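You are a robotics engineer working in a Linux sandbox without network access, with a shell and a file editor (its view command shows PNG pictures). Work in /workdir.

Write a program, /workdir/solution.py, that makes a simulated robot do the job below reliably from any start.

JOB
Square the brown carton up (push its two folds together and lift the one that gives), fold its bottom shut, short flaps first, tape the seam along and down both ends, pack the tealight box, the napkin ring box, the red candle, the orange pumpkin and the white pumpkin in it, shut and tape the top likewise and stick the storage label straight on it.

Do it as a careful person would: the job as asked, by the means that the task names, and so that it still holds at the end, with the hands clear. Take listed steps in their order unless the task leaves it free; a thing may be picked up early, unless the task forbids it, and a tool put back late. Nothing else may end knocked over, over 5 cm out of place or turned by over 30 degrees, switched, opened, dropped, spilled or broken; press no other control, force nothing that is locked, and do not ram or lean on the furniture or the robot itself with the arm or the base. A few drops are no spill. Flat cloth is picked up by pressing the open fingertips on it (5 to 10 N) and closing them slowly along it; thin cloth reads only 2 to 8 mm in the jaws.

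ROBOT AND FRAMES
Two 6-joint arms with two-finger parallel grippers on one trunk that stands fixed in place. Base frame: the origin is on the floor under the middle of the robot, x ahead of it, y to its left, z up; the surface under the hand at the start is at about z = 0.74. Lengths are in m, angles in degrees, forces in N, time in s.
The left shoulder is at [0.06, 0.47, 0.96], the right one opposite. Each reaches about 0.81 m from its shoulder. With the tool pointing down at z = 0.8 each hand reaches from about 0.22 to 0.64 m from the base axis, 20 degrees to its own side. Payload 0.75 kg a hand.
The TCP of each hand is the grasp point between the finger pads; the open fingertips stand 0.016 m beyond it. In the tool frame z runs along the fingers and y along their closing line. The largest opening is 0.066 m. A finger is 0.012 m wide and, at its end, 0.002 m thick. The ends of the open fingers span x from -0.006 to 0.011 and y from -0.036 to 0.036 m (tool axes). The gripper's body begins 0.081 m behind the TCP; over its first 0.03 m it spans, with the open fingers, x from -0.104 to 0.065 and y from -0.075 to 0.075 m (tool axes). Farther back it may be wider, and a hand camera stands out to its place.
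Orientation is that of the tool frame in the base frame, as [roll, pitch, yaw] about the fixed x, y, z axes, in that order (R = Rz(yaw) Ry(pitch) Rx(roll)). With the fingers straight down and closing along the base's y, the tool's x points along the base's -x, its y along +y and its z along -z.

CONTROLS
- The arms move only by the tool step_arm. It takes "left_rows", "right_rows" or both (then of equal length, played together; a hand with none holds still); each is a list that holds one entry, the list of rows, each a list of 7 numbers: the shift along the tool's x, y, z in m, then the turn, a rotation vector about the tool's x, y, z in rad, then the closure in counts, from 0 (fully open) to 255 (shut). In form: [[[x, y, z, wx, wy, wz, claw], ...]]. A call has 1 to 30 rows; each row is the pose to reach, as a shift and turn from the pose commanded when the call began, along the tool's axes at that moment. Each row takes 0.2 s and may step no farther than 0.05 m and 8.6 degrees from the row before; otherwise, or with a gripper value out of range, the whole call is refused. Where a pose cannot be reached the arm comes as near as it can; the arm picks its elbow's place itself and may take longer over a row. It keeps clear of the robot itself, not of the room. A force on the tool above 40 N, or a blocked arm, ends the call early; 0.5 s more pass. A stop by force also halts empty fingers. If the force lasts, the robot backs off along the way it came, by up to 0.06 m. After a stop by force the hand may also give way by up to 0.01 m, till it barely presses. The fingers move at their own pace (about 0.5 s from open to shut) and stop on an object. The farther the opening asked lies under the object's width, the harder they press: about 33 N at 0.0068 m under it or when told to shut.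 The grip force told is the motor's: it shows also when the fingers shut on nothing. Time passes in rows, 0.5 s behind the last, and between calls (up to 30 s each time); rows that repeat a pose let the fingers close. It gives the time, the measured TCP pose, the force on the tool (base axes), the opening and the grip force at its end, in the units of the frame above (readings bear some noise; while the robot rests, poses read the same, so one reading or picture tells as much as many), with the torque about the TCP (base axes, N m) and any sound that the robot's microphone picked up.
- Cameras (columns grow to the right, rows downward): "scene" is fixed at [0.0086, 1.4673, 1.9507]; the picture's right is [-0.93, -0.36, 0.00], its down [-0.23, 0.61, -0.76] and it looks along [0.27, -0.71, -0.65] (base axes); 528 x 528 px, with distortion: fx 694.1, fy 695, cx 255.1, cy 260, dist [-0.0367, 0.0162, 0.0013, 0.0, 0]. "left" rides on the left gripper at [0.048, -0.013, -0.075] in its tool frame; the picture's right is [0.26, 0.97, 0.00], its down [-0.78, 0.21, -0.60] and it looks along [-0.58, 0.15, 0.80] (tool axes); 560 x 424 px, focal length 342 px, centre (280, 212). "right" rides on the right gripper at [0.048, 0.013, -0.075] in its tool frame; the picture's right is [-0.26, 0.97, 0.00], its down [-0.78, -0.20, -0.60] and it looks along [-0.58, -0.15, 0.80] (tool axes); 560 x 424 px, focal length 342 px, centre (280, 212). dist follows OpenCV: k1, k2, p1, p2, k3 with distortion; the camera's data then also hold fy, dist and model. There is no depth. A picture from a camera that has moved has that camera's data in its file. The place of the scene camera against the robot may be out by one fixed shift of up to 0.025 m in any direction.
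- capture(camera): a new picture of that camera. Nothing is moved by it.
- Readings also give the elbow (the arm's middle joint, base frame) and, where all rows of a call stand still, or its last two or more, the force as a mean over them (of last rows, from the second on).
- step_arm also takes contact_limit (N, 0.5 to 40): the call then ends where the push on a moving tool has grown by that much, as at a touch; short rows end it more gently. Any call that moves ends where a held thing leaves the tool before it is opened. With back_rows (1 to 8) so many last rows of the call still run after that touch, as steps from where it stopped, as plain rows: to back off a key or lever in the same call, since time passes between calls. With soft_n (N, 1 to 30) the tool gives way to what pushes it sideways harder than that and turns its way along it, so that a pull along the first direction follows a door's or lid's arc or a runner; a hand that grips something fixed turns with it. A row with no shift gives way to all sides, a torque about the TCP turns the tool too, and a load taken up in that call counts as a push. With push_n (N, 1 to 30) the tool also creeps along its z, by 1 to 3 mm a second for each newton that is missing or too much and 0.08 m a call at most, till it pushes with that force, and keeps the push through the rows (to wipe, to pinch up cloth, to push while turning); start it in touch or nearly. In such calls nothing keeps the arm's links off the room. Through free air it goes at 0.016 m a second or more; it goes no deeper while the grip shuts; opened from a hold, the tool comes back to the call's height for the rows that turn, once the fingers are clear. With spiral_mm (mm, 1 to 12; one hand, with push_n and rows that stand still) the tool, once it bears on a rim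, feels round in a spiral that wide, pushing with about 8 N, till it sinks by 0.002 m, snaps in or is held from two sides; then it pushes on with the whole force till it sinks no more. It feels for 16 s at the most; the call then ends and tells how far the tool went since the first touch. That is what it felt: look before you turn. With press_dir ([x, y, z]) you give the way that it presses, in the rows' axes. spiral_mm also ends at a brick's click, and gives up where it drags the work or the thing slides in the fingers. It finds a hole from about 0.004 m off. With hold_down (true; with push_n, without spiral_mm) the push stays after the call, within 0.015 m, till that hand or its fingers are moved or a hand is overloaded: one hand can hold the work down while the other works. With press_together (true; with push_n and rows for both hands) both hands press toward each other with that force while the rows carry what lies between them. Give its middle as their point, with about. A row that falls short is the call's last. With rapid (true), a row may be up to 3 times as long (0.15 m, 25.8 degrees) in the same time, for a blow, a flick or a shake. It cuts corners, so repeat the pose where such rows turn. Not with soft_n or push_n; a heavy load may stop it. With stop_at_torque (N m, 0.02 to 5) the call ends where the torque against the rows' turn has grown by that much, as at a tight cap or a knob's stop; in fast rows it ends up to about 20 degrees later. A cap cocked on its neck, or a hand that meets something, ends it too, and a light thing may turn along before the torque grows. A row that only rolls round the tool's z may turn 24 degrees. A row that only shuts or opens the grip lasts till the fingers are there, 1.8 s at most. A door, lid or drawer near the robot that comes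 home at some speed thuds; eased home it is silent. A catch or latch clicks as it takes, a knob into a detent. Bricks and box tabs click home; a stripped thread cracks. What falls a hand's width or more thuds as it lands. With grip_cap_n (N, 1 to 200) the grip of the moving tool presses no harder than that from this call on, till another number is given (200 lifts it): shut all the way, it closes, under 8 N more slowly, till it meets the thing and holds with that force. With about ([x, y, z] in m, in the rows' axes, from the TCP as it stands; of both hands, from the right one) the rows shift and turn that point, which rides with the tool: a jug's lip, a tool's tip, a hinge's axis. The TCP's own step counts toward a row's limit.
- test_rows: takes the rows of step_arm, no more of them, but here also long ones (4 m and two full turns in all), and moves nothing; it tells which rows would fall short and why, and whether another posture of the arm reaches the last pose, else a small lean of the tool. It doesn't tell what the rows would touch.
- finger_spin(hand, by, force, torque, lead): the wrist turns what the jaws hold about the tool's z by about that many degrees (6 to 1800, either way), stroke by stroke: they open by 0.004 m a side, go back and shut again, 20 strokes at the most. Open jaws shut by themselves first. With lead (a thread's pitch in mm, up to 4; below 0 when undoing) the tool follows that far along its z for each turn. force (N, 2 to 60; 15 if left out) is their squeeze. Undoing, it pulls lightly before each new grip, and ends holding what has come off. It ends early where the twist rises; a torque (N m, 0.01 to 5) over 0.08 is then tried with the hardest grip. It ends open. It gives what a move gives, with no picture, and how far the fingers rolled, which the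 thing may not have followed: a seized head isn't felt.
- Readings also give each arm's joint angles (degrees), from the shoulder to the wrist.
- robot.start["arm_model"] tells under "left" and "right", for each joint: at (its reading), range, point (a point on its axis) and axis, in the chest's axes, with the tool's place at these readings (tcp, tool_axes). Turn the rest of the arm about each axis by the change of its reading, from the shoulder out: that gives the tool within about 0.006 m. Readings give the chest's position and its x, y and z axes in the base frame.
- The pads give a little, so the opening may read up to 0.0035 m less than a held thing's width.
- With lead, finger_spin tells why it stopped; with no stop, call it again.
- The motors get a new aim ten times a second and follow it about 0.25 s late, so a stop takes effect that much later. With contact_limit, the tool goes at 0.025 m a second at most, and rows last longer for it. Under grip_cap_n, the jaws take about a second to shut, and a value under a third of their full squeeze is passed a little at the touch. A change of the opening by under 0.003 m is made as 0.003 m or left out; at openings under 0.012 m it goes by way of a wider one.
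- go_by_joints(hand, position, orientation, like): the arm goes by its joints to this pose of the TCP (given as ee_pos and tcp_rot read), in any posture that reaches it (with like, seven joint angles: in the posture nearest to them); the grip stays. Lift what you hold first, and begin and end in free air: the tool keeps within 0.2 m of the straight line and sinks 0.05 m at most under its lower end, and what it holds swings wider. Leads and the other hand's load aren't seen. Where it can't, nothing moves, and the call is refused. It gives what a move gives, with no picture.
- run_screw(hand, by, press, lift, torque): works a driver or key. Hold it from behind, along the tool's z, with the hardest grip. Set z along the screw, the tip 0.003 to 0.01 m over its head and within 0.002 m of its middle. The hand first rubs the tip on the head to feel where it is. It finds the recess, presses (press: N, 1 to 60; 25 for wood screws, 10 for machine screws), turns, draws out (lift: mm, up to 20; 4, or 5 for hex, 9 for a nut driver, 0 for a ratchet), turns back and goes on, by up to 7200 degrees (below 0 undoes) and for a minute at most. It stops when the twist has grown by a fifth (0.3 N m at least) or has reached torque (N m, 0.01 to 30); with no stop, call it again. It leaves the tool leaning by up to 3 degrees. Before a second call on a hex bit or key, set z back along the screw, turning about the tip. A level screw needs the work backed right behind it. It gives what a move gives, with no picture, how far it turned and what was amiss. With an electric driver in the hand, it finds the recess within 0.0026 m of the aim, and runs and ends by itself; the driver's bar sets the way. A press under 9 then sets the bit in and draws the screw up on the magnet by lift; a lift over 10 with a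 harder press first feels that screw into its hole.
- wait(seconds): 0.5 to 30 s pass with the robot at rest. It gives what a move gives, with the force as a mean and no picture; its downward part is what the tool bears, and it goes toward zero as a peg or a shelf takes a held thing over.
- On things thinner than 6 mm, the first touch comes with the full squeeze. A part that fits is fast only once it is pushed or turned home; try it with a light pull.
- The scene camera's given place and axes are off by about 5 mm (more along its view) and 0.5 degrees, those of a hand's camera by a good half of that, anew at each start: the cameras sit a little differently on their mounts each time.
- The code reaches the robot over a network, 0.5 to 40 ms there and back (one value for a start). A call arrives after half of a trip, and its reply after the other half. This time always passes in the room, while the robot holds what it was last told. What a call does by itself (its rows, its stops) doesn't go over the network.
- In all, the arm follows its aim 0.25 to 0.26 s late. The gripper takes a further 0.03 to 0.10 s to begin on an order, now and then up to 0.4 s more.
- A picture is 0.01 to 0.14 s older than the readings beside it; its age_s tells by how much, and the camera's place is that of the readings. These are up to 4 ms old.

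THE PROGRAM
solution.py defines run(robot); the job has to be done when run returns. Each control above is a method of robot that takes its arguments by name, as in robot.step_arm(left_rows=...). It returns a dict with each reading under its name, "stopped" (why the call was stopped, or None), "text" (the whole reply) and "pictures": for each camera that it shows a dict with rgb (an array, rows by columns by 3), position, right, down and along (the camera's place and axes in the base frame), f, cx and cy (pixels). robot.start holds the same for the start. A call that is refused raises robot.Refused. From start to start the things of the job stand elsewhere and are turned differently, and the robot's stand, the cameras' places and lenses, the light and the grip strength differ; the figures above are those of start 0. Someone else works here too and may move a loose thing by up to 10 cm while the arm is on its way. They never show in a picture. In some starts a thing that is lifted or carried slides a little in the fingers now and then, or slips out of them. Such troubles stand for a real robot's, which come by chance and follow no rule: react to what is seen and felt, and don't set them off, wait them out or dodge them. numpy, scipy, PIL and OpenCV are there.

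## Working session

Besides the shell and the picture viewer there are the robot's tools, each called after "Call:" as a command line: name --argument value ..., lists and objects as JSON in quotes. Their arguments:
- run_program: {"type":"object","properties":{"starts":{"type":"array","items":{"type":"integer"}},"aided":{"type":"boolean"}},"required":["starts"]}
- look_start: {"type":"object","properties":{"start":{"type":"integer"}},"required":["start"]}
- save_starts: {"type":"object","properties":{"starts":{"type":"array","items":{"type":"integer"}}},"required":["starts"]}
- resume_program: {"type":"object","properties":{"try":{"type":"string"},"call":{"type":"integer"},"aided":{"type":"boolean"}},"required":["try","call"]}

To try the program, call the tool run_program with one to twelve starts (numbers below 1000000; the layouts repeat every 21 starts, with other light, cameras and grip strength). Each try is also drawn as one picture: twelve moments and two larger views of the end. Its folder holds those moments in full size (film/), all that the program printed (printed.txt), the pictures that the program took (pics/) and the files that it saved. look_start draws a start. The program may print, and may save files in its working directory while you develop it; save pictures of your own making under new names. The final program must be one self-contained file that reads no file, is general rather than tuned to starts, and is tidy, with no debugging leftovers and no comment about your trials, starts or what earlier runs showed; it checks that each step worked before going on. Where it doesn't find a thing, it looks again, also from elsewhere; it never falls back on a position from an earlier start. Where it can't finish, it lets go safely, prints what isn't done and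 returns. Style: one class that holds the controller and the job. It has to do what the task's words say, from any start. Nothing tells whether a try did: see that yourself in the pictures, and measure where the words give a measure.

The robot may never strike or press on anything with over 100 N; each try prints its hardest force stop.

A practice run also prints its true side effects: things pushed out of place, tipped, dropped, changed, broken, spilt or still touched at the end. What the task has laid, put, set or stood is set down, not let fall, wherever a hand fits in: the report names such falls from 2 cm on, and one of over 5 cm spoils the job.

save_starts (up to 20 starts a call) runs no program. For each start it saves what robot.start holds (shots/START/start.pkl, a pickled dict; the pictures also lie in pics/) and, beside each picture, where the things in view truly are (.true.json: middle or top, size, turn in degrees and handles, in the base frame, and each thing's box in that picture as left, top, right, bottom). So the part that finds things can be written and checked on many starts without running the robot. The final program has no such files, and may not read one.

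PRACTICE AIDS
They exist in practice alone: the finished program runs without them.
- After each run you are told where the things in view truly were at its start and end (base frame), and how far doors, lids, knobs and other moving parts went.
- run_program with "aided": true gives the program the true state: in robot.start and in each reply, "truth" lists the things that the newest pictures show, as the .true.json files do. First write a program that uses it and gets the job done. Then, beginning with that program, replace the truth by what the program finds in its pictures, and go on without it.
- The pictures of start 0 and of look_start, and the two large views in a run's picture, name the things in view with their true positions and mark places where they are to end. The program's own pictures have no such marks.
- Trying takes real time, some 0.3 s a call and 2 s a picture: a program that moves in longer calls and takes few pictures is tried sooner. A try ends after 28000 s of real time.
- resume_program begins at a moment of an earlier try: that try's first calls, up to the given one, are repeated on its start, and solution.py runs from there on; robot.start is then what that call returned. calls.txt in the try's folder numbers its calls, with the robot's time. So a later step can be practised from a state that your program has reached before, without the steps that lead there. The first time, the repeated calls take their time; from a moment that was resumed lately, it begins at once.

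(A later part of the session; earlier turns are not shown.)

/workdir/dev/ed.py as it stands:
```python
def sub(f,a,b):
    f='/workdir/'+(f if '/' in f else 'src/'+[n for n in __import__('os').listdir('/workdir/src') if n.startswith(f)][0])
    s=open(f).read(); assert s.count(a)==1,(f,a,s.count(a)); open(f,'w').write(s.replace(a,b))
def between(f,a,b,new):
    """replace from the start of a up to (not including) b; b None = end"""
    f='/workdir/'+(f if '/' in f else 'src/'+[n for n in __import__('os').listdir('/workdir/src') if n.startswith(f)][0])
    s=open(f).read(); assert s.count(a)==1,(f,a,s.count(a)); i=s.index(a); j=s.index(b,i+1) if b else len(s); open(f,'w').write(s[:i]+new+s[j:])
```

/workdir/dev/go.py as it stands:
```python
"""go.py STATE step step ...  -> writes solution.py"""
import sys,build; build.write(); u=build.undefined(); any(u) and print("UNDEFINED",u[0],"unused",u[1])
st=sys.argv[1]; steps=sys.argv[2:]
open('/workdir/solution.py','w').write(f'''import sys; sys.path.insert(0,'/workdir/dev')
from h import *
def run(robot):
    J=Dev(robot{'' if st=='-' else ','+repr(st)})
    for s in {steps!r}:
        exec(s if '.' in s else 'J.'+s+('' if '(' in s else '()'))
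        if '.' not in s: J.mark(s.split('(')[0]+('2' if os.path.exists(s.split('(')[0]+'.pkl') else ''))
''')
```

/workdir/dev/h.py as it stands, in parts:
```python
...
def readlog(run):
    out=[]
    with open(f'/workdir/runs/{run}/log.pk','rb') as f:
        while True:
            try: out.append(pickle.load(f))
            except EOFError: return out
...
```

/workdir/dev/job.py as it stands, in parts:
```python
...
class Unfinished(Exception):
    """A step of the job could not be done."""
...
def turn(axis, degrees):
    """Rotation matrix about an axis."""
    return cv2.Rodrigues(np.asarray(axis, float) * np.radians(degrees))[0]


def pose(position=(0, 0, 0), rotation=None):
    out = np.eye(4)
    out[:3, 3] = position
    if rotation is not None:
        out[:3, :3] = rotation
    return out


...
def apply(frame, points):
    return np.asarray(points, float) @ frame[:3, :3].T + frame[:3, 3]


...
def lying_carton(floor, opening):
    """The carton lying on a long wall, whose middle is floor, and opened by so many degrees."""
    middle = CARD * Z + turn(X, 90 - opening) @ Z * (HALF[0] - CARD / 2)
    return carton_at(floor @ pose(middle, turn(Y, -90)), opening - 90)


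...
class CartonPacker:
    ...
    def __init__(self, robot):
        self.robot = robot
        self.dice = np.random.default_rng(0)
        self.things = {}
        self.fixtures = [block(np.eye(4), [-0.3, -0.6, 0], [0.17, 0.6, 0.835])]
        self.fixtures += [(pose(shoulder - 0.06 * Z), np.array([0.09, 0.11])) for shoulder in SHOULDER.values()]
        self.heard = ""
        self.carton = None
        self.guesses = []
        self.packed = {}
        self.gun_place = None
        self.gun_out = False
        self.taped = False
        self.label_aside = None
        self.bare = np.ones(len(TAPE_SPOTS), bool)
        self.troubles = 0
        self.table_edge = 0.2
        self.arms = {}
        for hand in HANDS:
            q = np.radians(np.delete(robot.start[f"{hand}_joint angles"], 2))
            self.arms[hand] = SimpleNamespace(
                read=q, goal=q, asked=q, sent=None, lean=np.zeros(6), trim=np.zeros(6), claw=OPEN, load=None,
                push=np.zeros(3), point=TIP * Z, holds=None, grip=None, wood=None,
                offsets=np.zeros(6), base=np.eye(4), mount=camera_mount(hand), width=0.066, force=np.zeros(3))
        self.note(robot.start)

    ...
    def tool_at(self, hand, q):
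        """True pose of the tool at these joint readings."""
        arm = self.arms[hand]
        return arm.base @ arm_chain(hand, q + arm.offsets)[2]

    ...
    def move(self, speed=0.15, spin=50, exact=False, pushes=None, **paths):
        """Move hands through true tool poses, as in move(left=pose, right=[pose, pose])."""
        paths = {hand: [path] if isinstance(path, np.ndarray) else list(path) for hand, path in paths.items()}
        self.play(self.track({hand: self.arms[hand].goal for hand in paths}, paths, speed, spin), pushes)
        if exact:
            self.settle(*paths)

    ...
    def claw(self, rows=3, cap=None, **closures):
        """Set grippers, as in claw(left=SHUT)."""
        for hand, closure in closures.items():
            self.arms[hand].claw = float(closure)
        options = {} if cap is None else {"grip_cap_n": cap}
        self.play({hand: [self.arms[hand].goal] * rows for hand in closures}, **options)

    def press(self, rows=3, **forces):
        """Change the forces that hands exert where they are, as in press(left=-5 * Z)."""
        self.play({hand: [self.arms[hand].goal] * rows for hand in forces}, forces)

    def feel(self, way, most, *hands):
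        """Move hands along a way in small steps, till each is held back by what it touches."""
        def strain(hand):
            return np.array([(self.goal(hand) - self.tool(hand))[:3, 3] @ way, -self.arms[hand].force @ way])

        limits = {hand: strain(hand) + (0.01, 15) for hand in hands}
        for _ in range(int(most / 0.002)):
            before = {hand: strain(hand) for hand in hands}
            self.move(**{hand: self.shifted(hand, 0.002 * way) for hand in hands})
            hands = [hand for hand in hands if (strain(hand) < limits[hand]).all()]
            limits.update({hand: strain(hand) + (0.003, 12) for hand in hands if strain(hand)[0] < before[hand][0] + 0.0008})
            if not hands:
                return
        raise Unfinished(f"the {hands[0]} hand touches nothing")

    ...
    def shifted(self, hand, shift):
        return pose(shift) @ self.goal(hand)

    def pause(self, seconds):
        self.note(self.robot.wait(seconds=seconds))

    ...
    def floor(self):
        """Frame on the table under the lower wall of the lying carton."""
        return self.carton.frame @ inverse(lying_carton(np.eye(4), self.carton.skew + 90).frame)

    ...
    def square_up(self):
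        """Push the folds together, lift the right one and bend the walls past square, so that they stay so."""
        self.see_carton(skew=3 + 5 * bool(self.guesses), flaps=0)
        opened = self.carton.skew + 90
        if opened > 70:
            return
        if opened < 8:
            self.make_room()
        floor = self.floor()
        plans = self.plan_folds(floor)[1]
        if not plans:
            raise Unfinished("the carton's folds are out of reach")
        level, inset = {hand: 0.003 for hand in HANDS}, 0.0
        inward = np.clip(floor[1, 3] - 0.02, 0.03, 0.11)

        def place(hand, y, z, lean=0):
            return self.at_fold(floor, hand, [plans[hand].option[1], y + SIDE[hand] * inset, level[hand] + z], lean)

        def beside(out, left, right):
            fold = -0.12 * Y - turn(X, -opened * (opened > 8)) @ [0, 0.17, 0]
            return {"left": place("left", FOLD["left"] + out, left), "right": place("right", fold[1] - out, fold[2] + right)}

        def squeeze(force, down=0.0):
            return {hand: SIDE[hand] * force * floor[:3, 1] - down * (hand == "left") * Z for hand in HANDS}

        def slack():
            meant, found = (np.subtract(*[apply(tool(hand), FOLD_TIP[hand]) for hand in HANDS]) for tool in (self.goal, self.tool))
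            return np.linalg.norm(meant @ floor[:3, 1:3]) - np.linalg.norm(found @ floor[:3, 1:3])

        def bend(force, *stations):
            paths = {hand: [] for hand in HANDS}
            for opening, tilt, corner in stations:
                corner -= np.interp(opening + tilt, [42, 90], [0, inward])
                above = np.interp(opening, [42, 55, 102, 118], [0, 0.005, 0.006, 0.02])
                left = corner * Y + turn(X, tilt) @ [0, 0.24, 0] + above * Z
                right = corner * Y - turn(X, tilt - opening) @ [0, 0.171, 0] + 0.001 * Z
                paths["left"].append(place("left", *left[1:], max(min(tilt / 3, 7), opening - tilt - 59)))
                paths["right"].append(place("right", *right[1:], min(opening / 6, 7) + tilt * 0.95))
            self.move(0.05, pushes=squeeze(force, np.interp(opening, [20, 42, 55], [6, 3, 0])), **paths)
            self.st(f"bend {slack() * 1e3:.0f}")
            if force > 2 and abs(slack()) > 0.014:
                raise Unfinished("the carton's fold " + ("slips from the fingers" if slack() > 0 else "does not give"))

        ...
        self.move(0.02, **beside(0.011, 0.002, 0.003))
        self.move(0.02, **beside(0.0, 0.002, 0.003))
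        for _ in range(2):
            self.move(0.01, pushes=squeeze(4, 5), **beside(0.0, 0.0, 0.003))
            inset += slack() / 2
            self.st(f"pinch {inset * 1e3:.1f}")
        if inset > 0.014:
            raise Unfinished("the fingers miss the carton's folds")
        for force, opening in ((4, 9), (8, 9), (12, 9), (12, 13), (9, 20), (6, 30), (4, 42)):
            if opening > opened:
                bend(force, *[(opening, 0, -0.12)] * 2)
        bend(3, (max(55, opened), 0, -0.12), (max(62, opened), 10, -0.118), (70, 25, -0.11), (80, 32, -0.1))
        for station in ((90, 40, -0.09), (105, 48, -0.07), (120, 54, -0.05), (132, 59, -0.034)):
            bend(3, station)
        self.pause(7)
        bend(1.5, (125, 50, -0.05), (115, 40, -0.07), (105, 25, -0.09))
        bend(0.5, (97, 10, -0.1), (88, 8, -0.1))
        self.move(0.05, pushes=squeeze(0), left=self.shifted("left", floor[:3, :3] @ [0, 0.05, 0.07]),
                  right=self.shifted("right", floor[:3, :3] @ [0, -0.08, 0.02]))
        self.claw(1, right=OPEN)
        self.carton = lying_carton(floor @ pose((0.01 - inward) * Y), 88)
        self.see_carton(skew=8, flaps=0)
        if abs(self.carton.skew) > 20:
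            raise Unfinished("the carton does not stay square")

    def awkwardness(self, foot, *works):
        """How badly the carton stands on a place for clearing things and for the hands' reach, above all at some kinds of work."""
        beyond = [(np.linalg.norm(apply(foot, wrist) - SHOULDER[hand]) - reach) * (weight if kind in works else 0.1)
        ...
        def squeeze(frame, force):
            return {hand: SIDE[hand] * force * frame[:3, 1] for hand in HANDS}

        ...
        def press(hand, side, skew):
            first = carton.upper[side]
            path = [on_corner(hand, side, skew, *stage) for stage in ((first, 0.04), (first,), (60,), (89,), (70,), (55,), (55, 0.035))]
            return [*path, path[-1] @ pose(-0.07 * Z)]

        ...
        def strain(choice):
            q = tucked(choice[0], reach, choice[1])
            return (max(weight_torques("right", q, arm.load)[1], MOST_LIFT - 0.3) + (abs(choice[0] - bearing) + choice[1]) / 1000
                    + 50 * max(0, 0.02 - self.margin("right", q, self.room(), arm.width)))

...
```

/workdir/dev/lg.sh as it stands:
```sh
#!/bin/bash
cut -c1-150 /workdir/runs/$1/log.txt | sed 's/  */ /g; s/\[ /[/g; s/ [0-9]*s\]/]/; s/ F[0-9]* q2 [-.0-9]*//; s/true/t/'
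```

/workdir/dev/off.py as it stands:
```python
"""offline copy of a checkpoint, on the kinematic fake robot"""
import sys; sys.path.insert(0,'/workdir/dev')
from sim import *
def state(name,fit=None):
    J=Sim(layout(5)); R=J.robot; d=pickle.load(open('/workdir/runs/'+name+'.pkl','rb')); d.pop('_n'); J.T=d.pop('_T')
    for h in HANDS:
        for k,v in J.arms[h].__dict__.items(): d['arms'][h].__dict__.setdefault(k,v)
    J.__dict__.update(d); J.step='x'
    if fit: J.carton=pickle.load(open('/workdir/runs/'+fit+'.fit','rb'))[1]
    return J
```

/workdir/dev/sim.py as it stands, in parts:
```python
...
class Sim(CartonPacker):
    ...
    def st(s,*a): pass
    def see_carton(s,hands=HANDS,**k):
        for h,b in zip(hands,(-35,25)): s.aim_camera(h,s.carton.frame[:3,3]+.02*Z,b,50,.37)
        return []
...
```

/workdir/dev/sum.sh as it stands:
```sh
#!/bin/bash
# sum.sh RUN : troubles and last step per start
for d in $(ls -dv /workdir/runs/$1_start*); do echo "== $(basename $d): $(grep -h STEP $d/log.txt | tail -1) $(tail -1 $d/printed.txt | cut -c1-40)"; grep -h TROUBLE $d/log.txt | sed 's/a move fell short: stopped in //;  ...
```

```bash
cd /workdir; dev/sum.sh 090; dev/lg.sh 090_start1 | sed -n '/STEP square/,$p' | head -42; dev/lg.sh 090_start7 | sed -n '/STEP clear/,$p' | head -42
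```

```text
== 090_start1: [170 478s] STEP let_go Not done: square the carton up; stand it
[111 186s] 1 square_up the carton is not as it should be @ square_up:1373 see_carton:1229
[130 274s] 2 square_up the carton is not as it should be @ square_up:1301 see_carton:1229
[149 360s] 3 square_up the carton is not as it should be @ square_up:1301 see_carton:1229
[168 447s] 4 square_up the carton is not as it should be @ square_up:1301 see_carton:1229
== 090_start4: [93 131s] STEP stand_up The carton is packed, taped and labelled
== 090_start5: [101 149s] STEP stand_up The carton is packed, taped and labelled
== 090_start6: [90 131s] STEP stand_up The carton is packed, taped and labelled
== 090_start7: [153 390s] STEP let_go Not done: square the carton up; stand it
[94 124s] 1 square_up the carton's fold slips from the fingers @ square_up:1365 bend:1340
[113 183s] 2 square_up the carton is not as it should be @ square_up:1301 see_carton:1229
[132 271s] 3 square_up the carton is not as it should be @ square_up:1301 see_carton:1229
[151 359s] 4 square_up the carton is not as it should be @ square_up:1301 see_carton:1229
== 090_start8: [175 363s] STEP let_go Not done: square the carton up; stand it
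[89 116s] 1 square_up the carton's fold does not give @ square_up:1362 bend:1340
[135 179s] 2 square_up the carton's fold slips from the fingers @ square_up:1365 bend:1340
[154 240s] 3 square_up the carton is not as it should be @ square_up:1301 see_carton:1229
[173 332s] 4 square_up the carton is not as it should be @ square_up:1301 see_carton:1229
[40] STEP square_up
[46] carton q0.59 err [-2. -1. -2.] y-0.5 skew -88.1 [0. 0. 0. 0.]
[46] lw=2.0 C(450 85 742 y-90 t0)
[46] plan left slide ['left', 25] 47
[47] plan right slide ['right', 25] 50
[59] carton q0.52 err [-15. -1. -0.] y-6.9 skew -88.0 [0. 0. 0. 0.]
[59] lw=2.0 C(428 84 742 y-91 t0)
[66] check ('left', 'right') q0.58 [3. -2. -3.]
[78] level {'left': np.float64(0.005562258562981759), 'right': np.float64(0.0021371767018412147)}
[78] felt rw=2.0 C(428 84 746 y-91 t2) |l e0,-2,2 F-0.9,0.5,5 w66.0 |r e-2,-2,2 F-1.3,-1.1,1 w24.1
[81] pinch 2.1 rw=2.0 C(431 86 746 y-92 t2) |l e0,-2,0 F-1.0,4.5,-2 w66.0 |r e-2,2,-1 F0.3,-3.0,-4 w25.4
[82] pinch 2.2 rw=2.0 C(431 86 746 y-92 t2) |l e0,0,0 F-1.4,5.3,-2 w66.0 |r e-2,0,-1 F0.9,-3.0,-4 w25.5
[83] bend -0 rw=2.0 C(431 86 752 y-92 t1) |l e0,0,0 F-1.2,5.2,-0 w66.0 |r e-1,0,-3 F1.4,-2.2,-18 w25.7
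[84] bend 0 rw=2.0 C(431 86 753 y-92 t1) |l e0,0,0 F-1.2,9.3,-1 w66.0 |r e-2,0,-2 F2.2,-5.3,-17 w26.3
[85] bend 2 rw=9.9 C(431 86 746 y-92 t2) |l e0,0,0 F-1.1,13.1,-1 w66.0 |r e-2,2,-2 F3.0,-8.1,-17 w27.2
[86] bend 2 rw=13.5 C(431 86 746 y-92 t2) |l e0,0,0 F-1.1,13.1,-1 w66.0 |r e-2,2,-3 F4.4,-6.9,-28 w27.6
[87] bend 1 rw=21.6 C(431 86 746 y-92 t2) |l e0,0,0 F-1.4,10.4,-4 w66.0 |r e0,1,0 F3.1,-5.7,-26 w26.7
[88] bend 0 rw=32.3 C(432 86 746 y-92 t2) |l e0,0,0 F-1.6,7.4,-8 w66.0 |r e1,1,1 F3.0,-3.2,-18 w25.7
[89] bend 1 rw=44.9 C(432 84 746 y-92 t2) |l e0,0,0 F-1.2,5.2,-0 w66.0 |r e1,1,1 F3.3,-1.0,-12 w25.4
[90] bend 9 rw=84.8 C(427 22 812 y-92 t36) |l e-3,-6,0 F1.3,0.5,-2 w66.0 |r e-4,3,1 F-1.0,-2.2,-4 w24.7
[91] bend 12 rw=95.4 C(425 23 825 y-92 t44) |l e-4,-7,0 F1.6,-0.1,-2 w66.0 |r e-6,5,0 F-1.5,-2.1,-3 w24.7
[92] bend 12 rw=109.7 C(424 34 839 y-93 t54) |l e-5,-7,-1 F1.3,0.1,-1 w66.0 |r e-7,6,-1 F-4.0,-4.9,-4 w24.7
[93] bend 12 rw=123.2 C(423 51 858 y-94 t63) |l e-5,-8,2 F1.0,-0.0,-1 w66.0 |r e-9,5,-1 F-1.4,-2.6,-1 w24.7
[94] bend 12 rw=133.9 C(424 65 867 y-97 t71) |l e-6,-9,1 F0.5,-0.2,-5 w66.0 |r e-8,5,-1 F-3.7,-5.8,-3 w24.8
[96] bend 5 rw=119.6 C(428 150 849 y89 t120) |l e1,-4,6 F-0.4,1.0,0 w65.9 |r e-1,-1,-1 F0.5,-1.2,-0 w24.2
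[97] bend -13 rw=121.8 C(435 141 846 y90 t122) |l e21,10,22 F1.6,4.4,15 w66.0 |r e13,-15,-2 F1.3,-3.6,1 w23.4
[105] carton q0.31 err [-45. -284. -44.] y15.2 skew -27.6 [0. 0. 0. 0.]
[105] lw=81.7 C(432 189 862 y-93 t82)
[111] carton q0.33 err [-122. -15. -34.] y13.5 skew -12.3 [0. 0. 0. 0.]
[111] lw=81.7 rbf=0.7 C(432 189 862 y-93 t82)
[111] TROUBLE 1 square_up the carton is not as it should be @ square_up:1373 see_carton:1229
[113] MARK trouble1
[124] carton q0.31 err [-43. -286. -40.] y14.9 skew -27.7 [0. 0. 0. 0.]
[124] lw=81.7 rbf=0.7 C(432 189 862 y-93 t82)
[130] carton q0.34 err [-105. -146. -118.] y14.9 skew -90.8 [0. 0. 0. 0.]
[130] lw=81.7 rbf=0.7 C(432 189 862 y-93 t82)
[130] TROUBLE 2 square_up the carton is not as it should be @ square_up:1301 see_carton:1229
[132] MARK trouble2
[143] carton q0.29 err [-43. -287. -40.] y15.3 skew -27.4 [0. 0. 0. 0.]
[143] lw=81.7 rbf=0.7 C(432 189 862 y-93 t82)
[149] carton q0.29 err [-19. -148. -119.] y14.9 skew -89.3 [0. 0. 0. 0.]
[149] lw=81.7 rbf=0.7 C(432 189 862 y-93 t82)
[39] STEP clear_way
[40] MARK clear_way
[40] STEP square_up
[46] carton q0.58 skew -88.8 [0. 0. 0. 0.]
[46] lw=2.0 C(500 -38 742 y-82 t0)
[46] plan left slide ['left', 25] 30
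[47] plan right slide ['right', 25] 49
[59] carton q0.52 skew -88.0 [0. 0. 0. 0.]
[59] lw=2.0 C(528 -51 742 y-80 t0)
[66] check ('left', 'right') q0.56 [-0. -3. 1.]
[80] level {'left': np.float64(0.008748735021979148), 'right': np.float64(0.004322150662559143)}
[80] felt rw=2.0 C(528 -52 746 y-80 t2) |l e1,0,8 F-1.5,1.4,0 w66.0 |r e0,-1,4 F-2.4,-0.7,8 w24.6
[83] pinch 1.9 rw=2.0 C(530 -48 745 y-81 t2) |l e-2,-1,0 F-0.2,3.3,-2 w66.0 |r e-1,3,0 F0.0,-3.7,-6 w25.2
[84] pinch 1.9 rw=2.0 C(531 -48 745 y-81 t2) |l e-2,0,0 F0.7,2.6,-8 w65.8 |r e0,1,0 F0.3,-3.9,-11 w25.3
[85] bend -0 rw=2.0 C(531 -48 752 y-81 t2) |l e-2,0,0 F-0.5,3.8,1 w66.0 |r e0,0,-1 F-0.1,-3.6,-22 w25.5
[86] bend -0 rw=2.0 C(531 -48 753 y-81 t2) |l e-1,0,0 F0.0,6.7,-4 w66.0 |r e1,1,1 F-0.1,-6.3,-19 w26.2
[87] bend 0 rw=2.0 C(532 -49 753 y-81 t2) |l e0,-1,0 F0.7,6.8,-4 w66.0 |r e1,0,1 F-0.1,-6.4,-19 w26.2
[88] bend -1 rw=2.0 C(532 -49 756 y-81 t4) |l e0,-1,0 F1.0,6.5,-5 w66.0 |r e1,-2,1 F-0.0,-6.5,-26 w26.2
[89] bend -2 rw=16.5 C(532 -49 750 y-81 t1) |l e0,-1,0 F0.7,6.8,-1 w66.0 |r e1,-2,2 F1.4,-6.6,-17 w25.8
[90] bend 1 rw=33.1 C(533 -50 746 y-81 t2) |l e0,-1,0 F1.2,3.8,-2 w66.0 |r e1,2,5 F1.3,-5.5,-14 w25.6
[91] bend 2 rw=45.9 C(533 -50 746 y-81 t2) |l e0,-1,0 F1.1,2.2,-2 w66.0 |r e1,3,5 F1.0,-3.4,-10 w25.2
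[92] bend 10 rw=84.5 C(534 -76 813 y-81 t36) |l e-2,-5,2 F0.4,1.5,1 w66.0 |r e-2,5,0 F-0.2,-2.2,-4 w24.8
[93] bend 13 rw=95.5 C(532 -75 827 y-81 t45) |l e-4,-7,3 F1.5,-0.1,-2 w66.0 |r e-3,7,0 F0.1,-1.7,-3 w24.8
[94] bend 18 rw=111.7 C(529 -64 840 y-81 t55) |l e-5,-8,2 F0.3,0.9,1 w66.0 |r e-7,11,-1 F-0.6,-1.7,-2 w24.6
[94] TROUBLE 1 square_up the carton's fold slips from the fingers @ square_up:1365 bend:1340
[96] MARK trouble1
[107] carton q0.19 err [104. -24. 18.] y0.6 skew -9.1 [0. 0. 0. 0.]
[107] lw=40.0 rbf=1.1 
[113] carton q0.33 err [-5. 2. -22.] y0.6 skew -59.4 [0. 0. 0. 0.]
[113] lw=40.0 rbf=1.1 C(497 66 771 y-60 t14)
[113] TROUBLE 2 square_up the carton is not as it should be @ square_up:1301 see_carton:1229
[115] MARK trouble2
[126] carton q0.30 err [105. -25. 19.] y0.1 skew -10.1 [0. 0. 0. 0.]
[126] lw=40.0 rbf=1.1 C(497 66 771 y-60 t14)
[132] carton q0.24 err [14. -20. -68.] y4.0 skew -89.7 [0. 0. 0. 0.]
[132] rbf=1.1 rw=40.0 C(497 66 771 y-60 t14)
[132] TROUBLE 3 square_up the carton is not as it should be @ square_up:1301 see_carton:1229
[134] MARK trouble3
[145] carton q0.30 err [104. -24. 19.] y0.8 skew -9.3 [0. 0. 0. 0.]
[145] lw=40.0 rbf=1.1 C(497 66 771 y-60 t14)
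[151] carton q0.29 err [13. -18. -66.] y3.3 skew -88.5 [0. 0. 0. 0.]
[151] rbf=1.1 rw=40.0 C(497 66 771 y-60 t14)
```

```bash
cd /workdir && for s in 4 5 6; do echo == $s; dev/lg.sh 090_start$s | grep -E 'pinch|bend' | sed -n '2p;9,17p'; done; echo == 8;  dev/lg.sh 090_start8 | sed -n '/STEP square/,/TROUBLE 2/p' | grep -v MARK
```

```text
== 4
[69] pinch 2.4 rw=2.0 C(325 66 743 y-85 t1) |l e-1,0,2 F-1.0,4.8,1 w65.9 |r e2,0,1 F-0.0,-4.8,-0 w25.7
[76] bend 0 rw=43.7 C(325 64 743 y-85 t0) |l e-1,-1,0 F-0.8,4.2,-25 w65.9 |r e2,0,3 F2.1,-2.5,-9 w25.1
[77] bend 4 rw=82.8 C(327 25 810 y-85 t35) |l e-2,-2,2 F1.5,-0.0,-5 w65.9 |r e-2,3,-1 F0.8,-0.7,-2 w24.3
[78] bend 7 rw=93.4 C(326 24 823 y-85 t43) |l e-3,-4,1 F2.2,-2.3,-4 w65.9 |r e-3,3,0 F-2.7,-3.9,-3 w24.3
[79] bend 5 rw=107.5 C(324 37 838 y-86 t53) |l e-3,-3,3 F1.4,-0.9,-5 w65.9 |r e-5,4,-3 F0.0,-1.2,-2 w24.3
[80] bend 5 rw=121.4 C(322 53 855 y-87 t62) |l e-3,-4,4 F0.7,-0.4,-2 w65.9 |r e-5,4,-2 F0.1,-1.3,-1 w24.3
[81] bend 3 rw=132.7 C(321 64 861 y-86 t69) |l e-4,-3,4 F0.7,-0.7,-5 w65.9 |r e-6,3,-4 F-0.8,-2.7,-1 w24.3
[83] bend 5 rw=109.1 C(327 41 799 y-85 t28) |l e-1,-1,2 F-1.3,2.3,-4 w65.9 |r e-1,3,1 F1.1,0.6,3 w23.8
[84] bend 5 rw=92.9 C(326 38 764 y-85 t10) |l e-2,-1,2 F-4.0,5.7,4 w65.9 |r e0,4,2 F-0.8,-0.4,5 w23.8
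== 5
[77] pinch 1.2 rw=2.0 C(431 -20 744 y-83 t1) |l e-1,1,0 F-1.3,5.0,15 w65.9 |r e2,1,0 F0.3,-4.3,4 w25.3
[84] bend 3 rw=44.2 C(430 -20 743 y-83 t0) |l e0,0,0 F1.0,2.4,-10 w65.9 |r e0,4,3 F0.2,-3.2,-12 w25.1
[85] bend 6 rw=82.5 C(432 -47 809 y-83 t34) |l e-1,-3,-1 F-0.2,2.5,2 w65.9 |r e-3,3,0 F-1.8,-2.9,-4 w24.8
[86] bend 9 rw=93.4 C(431 -47 823 y-83 t43) |l e-2,-4,0 F2.8,-1.8,-7 w65.9 |r e-4,5,1 F-0.7,-1.9,-3 w24.6
[87] bend 11 rw=108.7 C(429 -37 837 y-83 t52) |l e-3,-4,0 F2.8,-2.0,-7 w65.9 |r e-6,7,0 F-0.8,-2.1,-2 w24.6
[88] bend 12 rw=122.8 C(426 -21 853 y-83 t61) |l e-3,-5,0 F2.4,-1.8,-5 w65.9 |r e-6,6,0 F-1.6,-2.9,-3 w24.6
[89] bend 12 rw=135.0 C(424 -13 859 y-83 t67) |l e-4,-6,0 F-0.2,1.0,-2 w65.9 |r e-6,7,1 F-1.6,-3.0,-3 w24.6
[91] bend 6 rw=108.7 C(427 -30 798 y-84 t28) |l e-2,-2,1 F-1.8,2.7,2 w65.9 |r e-2,5,0 F0.8,-0.1,3 w24.5
[92] bend 4 rw=91.6 C(429 -34 762 y-84 t9) |l e-1,-1,0 F-1.4,2.2,3 w65.9 |r e-1,4,1 F0.3,0.8,1 w24.4
== 6
[66] pinch 1.8 rw=2.0 C(421 28 744 y-89 t1) |l e1,-1,0 F-0.8,4.9,-0 w66.1 |r e0,0,0 F0.1,-4.1,-7 w25.7
[73] bend 2 rw=43.3 C(422 28 742 y-89 t0) |l e2,-1,0 F0.0,4.0,5 w66.1 |r e1,1,2 F0.5,-3.2,-14 w25.4
[74] bend 5 rw=82.7 C(419 1 809 y-89 t34) |l e-1,-3,0 F1.0,1.2,-3 w66.1 |r e-2,2,0 F-1.0,-2.8,-2 w24.7
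[75] bend 7 rw=93.4 C(419 1 822 y-89 t42) |l e-2,-4,0 F1.7,-0.1,-3 w66.1 |r e-3,4,1 F-1.3,-2.6,-2 w24.5
[76] bend 11 rw=109.1 C(417 10 837 y-89 t52) |l e-4,-6,0 F2.1,-1.3,-7 w66.1 |r e-6,5,0 F-1.9,-3.0,-2 w24.7
[77] bend 12 rw=123.3 C(415 25 853 y-89 t62) |l e-5,-7,0 F1.2,-0.6,-2 w66.1 |r e-7,5,0 F-2.9,-4.3,-2 w24.7
[78] bend 11 rw=134.9 C(415 36 858 y-88 t67) |l e-6,-6,-1 F0.1,0.4,-3 w66.1 |r e-8,6,0 F-4.2,-6.0,-3 w24.7
[80] bend 6 rw=109.5 C(414 14 797 y-91 t27) |l e-3,-3,0 F-2.2,2.6,-0 w66.1 |r e-2,4,2 F0.6,-0.0,2 w24.3
[81] bend 3 rw=92.1 C(416 11 760 y-91 t9) |l e-1,-2,-2 F0.4,-0.2,1 w66.1 |r e-2,3,2 F0.5,1.2,2 w24.1
== 8
[40] STEP square_up
[46] carton q0.58 skew -87.6 [0. 0. 0. 0.]
[46] lw=2.0 C(499 -54 742 y-92 t0)
[46] plan left slide ['left', 25] 36
[47] plan right slide ['right', 25] 1
[59] carton q0.55 skew -88.0 [0. 0. 0. 0.]
[59] lw=2.0 C(526 -19 742 y-89 t0)
[64] check ('left', 'right') q0.59 [1. -0. -0.]
[78] level {'left': np.float64(0.011554182676257962), 'right': np.float64(0.0036437027561098123)}
[78] felt rw=2.0 C(526 -19 746 y-89 t2) |l e1,-1,3 F-0.4,0.4,1 w65.9 |r e1,-1,4 F-1.4,-0.7,7 w23.7
[81] pinch 5.4 rw=2.0 C(525 -16 742 y-89 t0) |l e-4,-7,1 F0.6,2.5,-1 w65.9 |r e1,4,2 F-0.0,-3.5,0 w24.1
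[82] pinch 6.0 rw=2.0 C(525 -16 742 y-89 t0) |l e-3,-2,0 F1.7,2.3,-1 w65.4 |r e2,-1,3 F-0.1,-4.3,-2 w24.6
[83] bend 0 rw=2.0 C(525 -16 747 y-89 t3) |l e-2,-1,0 F1.0,3.0,-0 w65.2 |r e1,-1,-2 F1.5,-3.3,-14 w25.3
[84] bend 1 rw=2.0 C(525 -16 747 y-89 t3) |l e-2,-2,0 F0.9,6.1,-4 w65.2 |r e0,0,-2 F1.1,-7.0,-12 w26.0
[85] bend 3 rw=2.0 C(526 -16 747 y-89 t3) |l e-1,-3,1 F0.5,6.3,-0 w65.9 |r e0,0,-2 F1.4,-6.8,-13 w26.0
[86] bend 1 rw=2.1 C(526 -16 751 y-89 t4) |l e-1,-3,1 F0.7,6.3,-1 w65.9 |r e1,-1,-2 F2.3,-6.6,-24 w26.6
[87] bend -1 rw=2.1 C(527 -15 757 y-89 t7) |l e-1,-2,1 F1.4,5.7,-3 w65.9 |r e3,-3,0 F2.7,-7.0,-27 w26.7
[88] bend -9 rw=2.1 C(528 -14 765 y-89 t11) |l e0,-2,1 F1.5,4.6,-3 w65.8 |r e5,-11,1 F2.7,-6.7,-26 w26.7
[89] bend -23 rw=2.1 C(530 -10 775 y-88 t16) |l e1,0,1 F1.7,2.8,-3 w65.5 |r e11,-23,4 F2.0,-7.0,-18 w25.9
[89] TROUBLE 1 square_up the carton's fold does not give @ square_up:1362 bend:1340
[103] carton q0.53 err [-3. -2. -1.] y-0.6 skew -87.6 [0. 0. 0. 0.]
[103] rw=2.0 C(532 -11 742 y-88 t0)
[107] check ('left', 'right') q0.59 [1. 2. -1.]
[121] level {'left': np.float64(0.008705025854720772), 'right': np.float64(0.004548185807868199)}
[121] felt rw=2.0 C(532 -11 746 y-88 t2) |l e4,-2,6 F-0.4,0.3,1 w65.9 |r e0,0,5 F-1.6,-0.6,2 w24.2
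[124] pinch 2.2 rw=2.0 C(533 -11 743 y-89 t1) |l e0,-1,0 F0.2,3.6,2 w65.9 |r e0,3,1 F0.5,-3.3,-2 w24.6
[125] pinch 2.4 rw=2.0 C(533 -11 742 y-89 t0) |l e0,1,-1 F0.2,4.0,4 w65.9 |r e1,1,2 F0.2,-3.8,-2 w24.9
[126] bend 0 rw=2.0 C(533 -11 748 y-89 t3) |l e0,1,-1 F-0.2,4.4,6 w65.9 |r e-1,1,-2 F3.2,-2.2,-16 w25.5
[127] bend 1 rw=3.3 C(532 -12 747 y-89 t2) |l e0,1,-1 F-0.1,7.4,3 w65.9 |r e-2,2,-2 F1.5,-6.6,-13 w26.3
[128] bend 1 rw=6.7 C(532 -12 744 y-89 t1) |l e0,1,-1 F-0.3,7.6,-1 w65.9 |r e-2,2,-2 F1.6,-6.5,-13 w26.3
[129] bend 1 rw=11.5 C(533 -12 744 y-89 t0) |l e0,1,-1 F-0.2,7.5,-1 w65.9 |r e-1,3,-1 F2.5,-6.1,-21 w26.3
[130] bend 2 rw=21.2 C(533 -12 742 y-89 t0) |l e1,1,-1 F0.1,7.2,-2 w65.9 |r e0,4,2 F2.2,-6.2,-18 w26.5
[131] bend 3 rw=31.7 C(533 -12 742 y-89 t0) |l e1,1,-1 F0.2,5.9,-1 w65.9 |r e0,5,3 F2.3,-4.3,-16 w25.8
[132] bend 2 rw=43.9 C(533 -13 743 y-89 t0) |l e1,1,-1 F0.3,3.9,-2 w65.9 |r e-1,5,2 F2.1,-2.2,-16 w25.1
[133] bend 9 rw=84.0 C(531 -42 811 y-88 t35) |l e-3,-5,3 F2.1,0.3,-0 w65.9 |r e-2,4,0 F-0.6,-2.3,-4 w24.6
[134] bend 12 rw=94.6 C(531 -42 824 y-88 t44) |l e-3,-7,1 F2.5,-0.4,-2 w65.9 |r e-3,6,1 F-0.5,-1.9,-4 w24.5
[135] bend 17 rw=111.1 C(528 -33 838 y-88 t54) |l e-6,-9,2 F1.2,0.3,-0 w65.9 |r e-6,9,-1 F-0.1,-1.5,-3 w24.5
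[135] TROUBLE 2 square_up the carton's fold slips from the fingers @ square_up:1365 bend:1340
```

```bash
cd /workdir && ls runs/090_start1/pics | sed -n '1,400p' | tr '\n' ' ' | cut -c1-1500; ls runs/090_start1/film; cat dev/mont.py
```

```text
000_left.json 000_left.png 000_right.json 000_right.png 000_scene.json 000_scene.png 005_left.json 005_left.png 006_right.json 006_right.png 010_left.json 010_left.png 011_right.json 011_right.png 014_left.json 014_left.png 015_right.json 015_right.png 019_left.json 019_left.png 020_right.json 020_right.png 024_left.json 024_left.png 025_right.json 025_right.png 028_left.json 028_left.png 029_right.json 029_right.png 033_left.json 033_left.png 034_right.json 034_right.png 037_left.json 037_left.png 038_right.json 038_right.png 042_left.json 042_left.png 043_right.json 043_right.png 050_left.json 050_left.png 053_right.json 053_right.png 066_left.json 066_left.png 069_right.json 069_right.png 076_left.json 076_left.png 077_right.json 077_right.png 120_left.json 120_left.png 124_right.json 124_right.png 128_left.json 128_left.png 131_right.json 131_right.png 132_scene.json 132_scene.png 142_left.json 142_left.png 145_right.json 145_right.png 149_left.json 149_left.png 152_right.json 152_right.png 153_scene.json 153_scene.png 162_left.json 162_left.png 166_right.json 166_right.png 170_left.json 170_left.png 173_right.json 173_right.png 174_scene.json 174_scene.png 183_left.json 183_left.png 186_right.json 186_right.png 190_left.json 190_left.png 193_right.json 193_right.png 194_scene.json 194_scene.png 
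00_0s.png
01_20s.png
02_34s.png
03_70s.png
04_88s.png
05_106s.png
06_120s.png
07_148s.png
08_229s.png
09_322s.png
10_390s.png
11_478s.png
#!/usr/bin/env python3
"""mont.py [-c cols] [-s scale] [-g gamma] files... -> /tmp/a.png"""
import sys, argparse
from PIL import Image, ImageDraw
ap=argparse.ArgumentParser(); ap.add_argument('-c',type=int,default=3); ap.add_argument('-s',type=float,default=1); ap.add_argument('-g',type=float,default=0.7); ap.add_argument('-o',default='/tmp/a.png'); ap.add_argument('-b',default=None); ap.add_argument('f',nargs='+')
a=ap.parse_args()
ims=[Image.open(f).convert('RGB') for f in a.f]
if a.b: ims=[i.crop(tuple(map(int,a.b.split(',')))) for i in ims]
ims=[i.resize((int(i.width*a.s),int(i.height*a.s)),Image.LANCZOS).point(lambda v:min(255,int(255*(v/255)**a.g))) for i in ims]
w=max(i.width for i in ims); h=max(i.height for i in ims); c=min(a.c,len(ims))
W=Image.new('RGB',(w*c,h*((len(ims)+c-1)//c)))
d=ImageDraw.Draw(W)
for k,i in enumerate(ims):
    W.paste(i,((k%c)*w,(k//c)*h)); p=a.f[k].split('/'); d.text(((k%c)*w+3,(k//c)*h+2),(p[-3][4:]+' ' if len(p)>2 else '')+p[-1][:-4],fill=(0,255,255))
W.save(a.o)
```

```bash
cd /workdir/dev && cat > /tmp/f.py <<'E'
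import sys; sys.path.insert(0,'/workdir/dev')
from off import *
for run,rng in (('090_start8',range(64,84)),('090_start8',range(107,127)),('090_start7',range(66,86))):
    J=state(run+'/clear_way'); L=readlog(run)
    print(run)
    for r in L:
        n,t,sent,read,goal,push,F,M,w=r['left']
        if n in rng:
            a=apply(J.tool_at('left',read),FOLD_TIP['left']); g=apply(J.tool_at('left',goal),FOLD_TIP['left'])
            print(n,'z %.1f goal %.1f y %.1f'%((a[2]-.74)*1e3,(g[2]-.74)*1e3,a[1]*1e3),F.round(0),np.degrees(read[1:3]).round(2),'w%.1f'%(w*1e3))
E
python /tmp/f.py
```

```text
090_start8
65 z 15.5 goal 16.3 y 113.5 [-3.  1.  2.] [53.68 64.09] w65.9
66 z 14.7 goal 16.3 y 112.1 [-6.  4.  2.] [54.06 63.53] w65.9
67 z 14.6 goal 16.3 y 111.8 [ 8. -4. -3.] [54.07 63.54] w65.9
68 z 17.8 goal 16.3 y 111.1 [ 6. -4. -3.] [53.69 63.67] w65.9
69 z 17.2 goal 14.3 y 110.6 [1. 0. 2.] [53.6  64.06] w65.9
70 z 11.6 goal 12.3 y 111.8 [-7.  4.  1.] [54.18 63.95] w65.9
71 z 11.2 goal 10.3 y 111.0 [ 0. -0.  1.] [54.4  63.66] w65.9
72 z 11.3 goal 8.3 y 110.8 [-0.  1.  3.] [54.39 63.67] w65.9
73 z 10.9 goal 8.3 y 110.7 [-2.  1.  2.] [54.48 63.57] w65.9
74 z 10.9 goal 8.3 y 110.7 [-1.  1.  2.] [54.48 63.57] w65.9
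75 z 10.9 goal 8.3 y 110.7 [-1.  1.  2.] [54.48 63.57] w65.9
76 z 10.9 goal 8.3 y 110.7 [-1.  1.  2.] [54.48 63.57] w65.9
77 z 10.9 goal 8.3 y 110.7 [-0.  2.  2.] [54.48 63.57] w65.9
78 z 10.9 goal 8.3 y 110.7 [-2.  1.  2.] [54.48 63.57] w65.9
79 z 14.4 goal 12.9 y 111.2 [ 5. -2. -3.] [54.07 63.57] w65.9
80 z 14.3 goal 12.9 y 100.4 [-7.  4.  2.] [55.26 61.19] w65.9
81 z 11.7 goal 10.9 y 94.3 [-2.  6.  6.] [55.52 61.16] w65.9
82 z 11.2 goal 10.9 y 93.6 [-9. 12.  9.] [55.93 60.37] w65.4
83 z 11.3 goal 10.9 y 93.8 [-10.  13.  10.] [56.09 59.98] w65.2
090_start8
108 z 13.8 goal 15.2 y 118.6 [-3.  2.  2.] [52.46 66.89] w65.9
109 z 13.7 goal 15.2 y 116.6 [-6.  3.  2.] [52.81 66.36] w65.9
110 z 14.5 goal 15.2 y 116.4 [ 3. -2. -2.] [52.77 66.23] w65.9
111 z 17.1 goal 15.2 y 116.9 [ 7. -5. -4.] [52.35 66.57] w65.9
112 z 14.9 goal 13.2 y 117.3 [ 0. -0.  2.] [52.56 66.61] w65.9
113 z 11.8 goal 11.2 y 117.7 [-3.  2.  2.] [52.86 66.64] w65.9
114 z 9.2 goal 9.2 y 118.0 [-2.  1.  2.] [53.21 66.49] w65.9
115 z 9.3 goal 7.2 y 117.4 [-1.  1.  1.] [53.24 66.45] w65.9
116 z 6.2 goal 5.2 y 117.9 [-8.  4.  3.] [53.54 66.47] w65.9
117 z 6.4 goal 3.2 y 117.0 [-8.  5.  4.] [53.82 65.88] w65.9
118 z 6.5 goal 1.2 y 116.7 [-4.  2.  4.] [53.88 65.77] w65.9
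119 z 6.9 goal 1.2 y 116.0 [ 0. -0.  2.] [53.87 65.81] w65.9
120 z 6.9 goal 1.2 y 116.0 [0. 1. 2.] [53.87 65.81] w65.9
121 z 6.9 goal 1.2 y 116.0 [-0.  1.  1.] [53.87 65.81] w65.9
122 z 11.4 goal 8.9 y 117.0 [ 7. -5. -5.] [53.23 66.04] w65.9
123 z 11.0 goal 8.9 y 106.9 [-6.  5.  2.] [54.28 64.01] w65.9
124 z 7.3 goal 6.9 y 105.4 [-4.  9.  7.] [54.64 63.97] w65.9
125 z 6.0 goal 6.9 y 105.4 [-4.  8.  8.] [55.   63.44] w65.9
126 z 6.1 goal 6.9 y 105.4 [-7. 10.  7.] [55.05 63.32] w65.9
090_start7
67 z 9.4 goal 13.4 y 79.3 [-3.  2.  3.] [50.9  70.85] w66.0
68 z 10.1 goal 13.4 y 77.0 [ 2. -2. -3.] [50.97 70.76] w66.0
69 z 15.2 goal 13.4 y 75.2 [-1.  0. -3.] [50.52 70.76] w66.0
70 z 15.3 goal 13.4 y 76.4 [-4.  1. -2.] [50.49 70.64] w66.0
71 z 15.1 goal 11.4 y 75.3 [-4.  3.  3.] [50.58 70.68] w66.0
72 z 12.0 goal 9.4 y 76.2 [-4.  3.  2.] [50.95 70.5 ] w66.0
73 z 9.4 goal 7.4 y 76.8 [-6.  5.  2.] [51.13 70.66] w66.0
74 z 7.5 goal 5.4 y 77.0 [-5.  3.  1.] [51.32 70.68] w66.0
75 z 6.5 goal 3.4 y 77.0 [-3.  3.  2.] [51.48 70.57] w66.0
76 z 5.3 goal 1.4 y 76.9 [-5.  4.  4.] [51.52 70.8 ] w66.0
77 z 5.3 goal -0.6 y 76.8 [-6.  6.  7.] [51.55 70.76] w66.0
78 z 5.3 goal -2.6 y 76.7 [-9.  6. 11.] [51.58 70.76] w66.0
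79 z 5.2 goal -2.6 y 76.7 [-9.  8. 10.] [51.59 70.76] w66.0
80 z 5.2 goal -2.6 y 76.7 [-9.  6. 11.] [51.61 70.73] w66.0
81 z 8.6 goal 7.2 y 76.8 [ 6. -5. -4.] [51.25 70.61] w66.0
82 z 9.1 goal 7.2 y 67.0 [-8.  6.  1.] [52.47 67.96] w66.0
83 z 4.9 goal 5.2 y 64.9 [-8. 12. 10.] [53.01 67.67] w66.0
84 z 4.7 goal 5.2 y 64.8 [-9. 13. 11.] [53.27 67.03] w65.8
85 z 4.9 goal 5.2 y 64.7 [-8. 12. 11.] [53.28 67.05] w66.0
```

```bash
cd /workdir/dev && cat ed.py && python - <<'E'
from ed import *
sub('10','strain(hand) + (0.003, 12)','strain(hand) + (0.0055, 12)')
between('40','        def bend(force, *stations):','        for hand in HANDS:\n            self.arms[hand].point, self.arms[hand].claw = FOLD_TIP','''        def bent(opening, tilt=0):
            corner = -np.interp(opening + tilt, [42, 90], [0.12, 0.12 + inward]) * Y
            left = corner + turn(X, tilt) @ [0, 0.24, 0] + np.interp(opening, [42, 55], [0, 0.005]) * Z
            right = corner - turn(X, tilt - opening) @ [0, 0.171, 0] + 0.001 * Z
            return {"left": place("left", *left[1:], max(tilt / 3, opening - tilt - 62)),
                    "right": place("right", *right[1:], np.interp(opening, [0, 42, 55, 75], [0, 7, 7, 18]))}

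        def bend(force, *stations):
            self.move(0.05, pushes=squeeze(force, np.interp(stations[-1][0], [20, 42, 55], [6, 3, 0])),
                      **{hand: [bent(*station)[hand] for station in stations] for hand in HANDS})
            self.st(f"bend {slack() * 1e3:.0f}")
            if not -0.014 < slack() < 0.02:
                raise Unfinished("the carton's fold " + ("slips from the fingers" if slack() > 0 else "does not give"))

        def lead(force, *openings):
            self.move(0.05, pushes={"right": -force * Z}, right=[pose(-0.004 * Z) @ bent(opening)["right"] for opening in openings])
            self.st(f"lead {openings[-1]}")

''')
between('40','        for force, opening in ((4, 9), (8, 9)','        self.see_carton(skew=8, flaps=0)\n        if abs(self.carton.skew) > 20','''        for force, opening in ((4, 9), (8, 9), (12, 9), (12, 13), (9, 20), (6, 30), (4, 42)):
            if opening > opened:
                bend(force, [opening], [opening])
        bend(3, [max(55, opened)], (max(62, opened), 10), (75, 16))
        bend(2, (90, 14), (108, 11))
        self.press(right=-8 * Z)
        self.st("pressed")
        self.move(0.03, pushes={"left": 0 * Z}, left=self.shifted("left", floor[:3, :3] @ [0, 0.02, 0.005]))
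        self.st("left off")
        self.move(left=self.shifted("left", floor[:3, :3] @ [0, 0.12, 0.06]))
        lead(7, 110)
        lead(4, 122, 134)
        self.pause(7)
        lead(2, 122, 110, 97)
        lead(0, 88)
        self.move(right=self.shifted("right", floor[:3, :3] @ [0, -0.08, 0.04]))
        self.claw(1, right=OPEN)
        self.carton = lying_carton(floor @ pose(-inward * Y), 88)
''')
sub('40','"""Push the folds together, lift the right one and bend the walls past square, so that they stay so."""','"""Push the folds together and lift the right one, then lead that one on past square, so that the walls stay square."""')
sub('40','inward = np.clip(floor[1, 3] - 0.02, 0.03, 0.11)','inward = np.clip(floor[1, 3] - 0.01, 0.03, 0.11)')
E
python go.py - 'J.go_on(4)'; cat sim.py | head -60
```

```text
def sub(f,a,b):
    f='/workdir/'+(f if '/' in f else 'src/'+[n for n in __import__('os').listdir('/workdir/src') if n.startswith(f)][0])
    s=open(f).read(); assert s.count(a)==1,(f,a,s.count(a)); open(f,'w').write(s.replace(a,b))
def between(f,a,b,new):
    """replace from the start of a up to (not including) b; b None = end"""
    f='/workdir/'+(f if '/' in f else 'src/'+[n for n in __import__('os').listdir('/workdir/src') if n.startswith(f)][0])
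    s=open(f).read(); assert s.count(a)==1,(f,a,s.count(a)); i=s.index(a); j=s.index(b,i+1) if b else len(s); open(f,'w').write(s[:i]+new+s[j:])
"""kinematic run of job steps with ideal perception: sim.py [-v] layouts... ; STEPS env = comma list"""
import sys,os,io,contextlib,traceback; sys.path.insert(0,'/workdir/dev')
from views import *
import warnings; warnings.simplefilter('ignore')
class Fake:
    class Refused(Exception): pass
    def __init__(s): s.start=pickle.load(open('/workdir/shots/5/start.pkl','rb')); s.t=0; s.n=0
    def rep(s):
        s.n+=1; d=dict(time=s.t,stopped=None,text='heard: rip snap')
        for k,a in s.J.arms.items():
            T=arm_chain(k,a.goal)[2]
            d.update({k+'_ee_pos':T[:3,3],k+'_tcp_rot':Rotation.from_matrix(T[:3,:3]).as_euler('xyz',degrees=True),k+'_joint angles':np.degrees(np.insert(a.goal,2,0)),k+'_width':max(0.066*(1-a.claw/255),getattr(s.J,'fake_width',0) if a.claw==255 else 0),k+'_force':np.zeros(3),k+'_finger_force':0})
        return d
    def step_arm(s,**k):
        for n,r in k.items():
            if n.endswith('_rows') and n!='back_rows':
                r=np.array(r[0]); P=[np.eye(4)]+[small_motion(x[:3],x[3:6]) for x in r]; m=len(r)
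                g=np.array([gap(a,b) for a,b in zip(P,P[1:])]).max(0)
                assert g[0]<.15 and g[1]<25.8,g
        s.t+=0.2*m+.5; return s.rep()
    def wait(s,seconds): s.t+=seconds; return s.rep()
    def go_by_joints(s,**k): return s.rep()
class Sim(CartonPacker):
    def __init__(s,L):
        R=Fake(); R.J=s; super().__init__(R); s.worst={}; s.verbose=os.environ.get("Q")
        for h in HANDS: s.jump(h,np.radians(SURVEY[0]))
        s.table_edge=L['edge']; s.carton=lying_carton(L['flat'],2); s.things={k:L[k] for k in SHAPES}
        s.fixtures.append(block(s.things[LABEL], [-0.034, -0.061, -0.075], [0.086, 0.061, 0])); s.gun_home=L[GUN]
    def say(s,*a):
        print(*[round(float(x),3) if isinstance(x,(float,np.floating)) else x for x in a])
        if a[0]=='plan' and a[4]<4 and a[2] not in('roll','up'): s.worst[a[2]]=min(a[4],s.worst.get(a[2],99))
        if a[0]=='work place' and len(a[5])>1: s.worst[a[5]]='%.0f,%.0f,%d'%(a[1]*100,a[2]*100,a[3])
        if a[0]=='plan' and a[2] in('roll','up'): s.worst[a[2]]=s.worst.get(a[2],'')+' '+','.join(str(x) for x in a[3])
        if a[0]=='tuck': s.worst['tuck']=s.worst.get('tuck','')+' %.0f'%a[2]
        if a[0]=='gain' and a[2]>.015: s.worst['g']=s.worst.get('g','')+' %s%.0f'%(a[1][0],a[2]*1e3)
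    def st(s,*a): pass
    def see_carton(s,hands=HANDS,**k):
        for h,b in zip(hands,(-35,25)): s.aim_camera(h,s.carton.frame[:3,3]+.02*Z,b,50,.37)
        return []
    def look(s,h): return None
    def play(s,tracks,*a,**k):
        super().play(tracks,*a,**k)
        if s.arms['right'].holds==GUN and 'right' in tracks:
            for q in tracks['right']:
                T=s.tool_at('right',q)
                if apply(T,s.arms['right'].point)[2]>.8 and abs(T[2,2])>.4: s.worst['twist']=max(s.worst.get('twist',0),round(float(abs(T[2,2])),2))
        m=s.margin('left',s.arms['left'].goal,s.arm_solids('right'),s.arms['left'].width)
        if m<.004: print('ARMS',round(m*1e3)); s.worst['arms_'+s.step]=min(round(m*1e3),s.worst.get('arms_'+s.step,99))
exec(open('/workdir/dev/sim_stubs.py').read())
def layout(n):
    f=f'/workdir/dev/cal/layout{n}.pkl'
    if not os.path.exists(f):
        J,V,T=cal([r for r in RUNS if r.endswith(f'start{n}')][0]); L={k:true_frame(T,k) for k in list(SHAPES)+['flat']}; L[GUN]=L[GUN]@pose(-.006*X); L['edge']=J.find_table_edge(V); pickle.dump(L,open(f,'wb'))
    return pickle.load(open(f,'rb'))
def one(n):
    out=io.StringIO(); t=time.time(); J=Sim(layout(n)); res='ok'
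    with contextlib.redirect_stdout(out):
        try:
            for J.step in os.environ.get('STEPS',ALL).split(';'): print('##',J.step); eval('J.'+J.step+('' if '(' in J.step else '()'))
        except Unfinished as e: res=f'FAIL {J.step}: {e}'; res+=' @'+' '.join(f'{f.name}:{f.lineno}' for f in traceback.extract_tb(e.__traceback__)[2:5])
```

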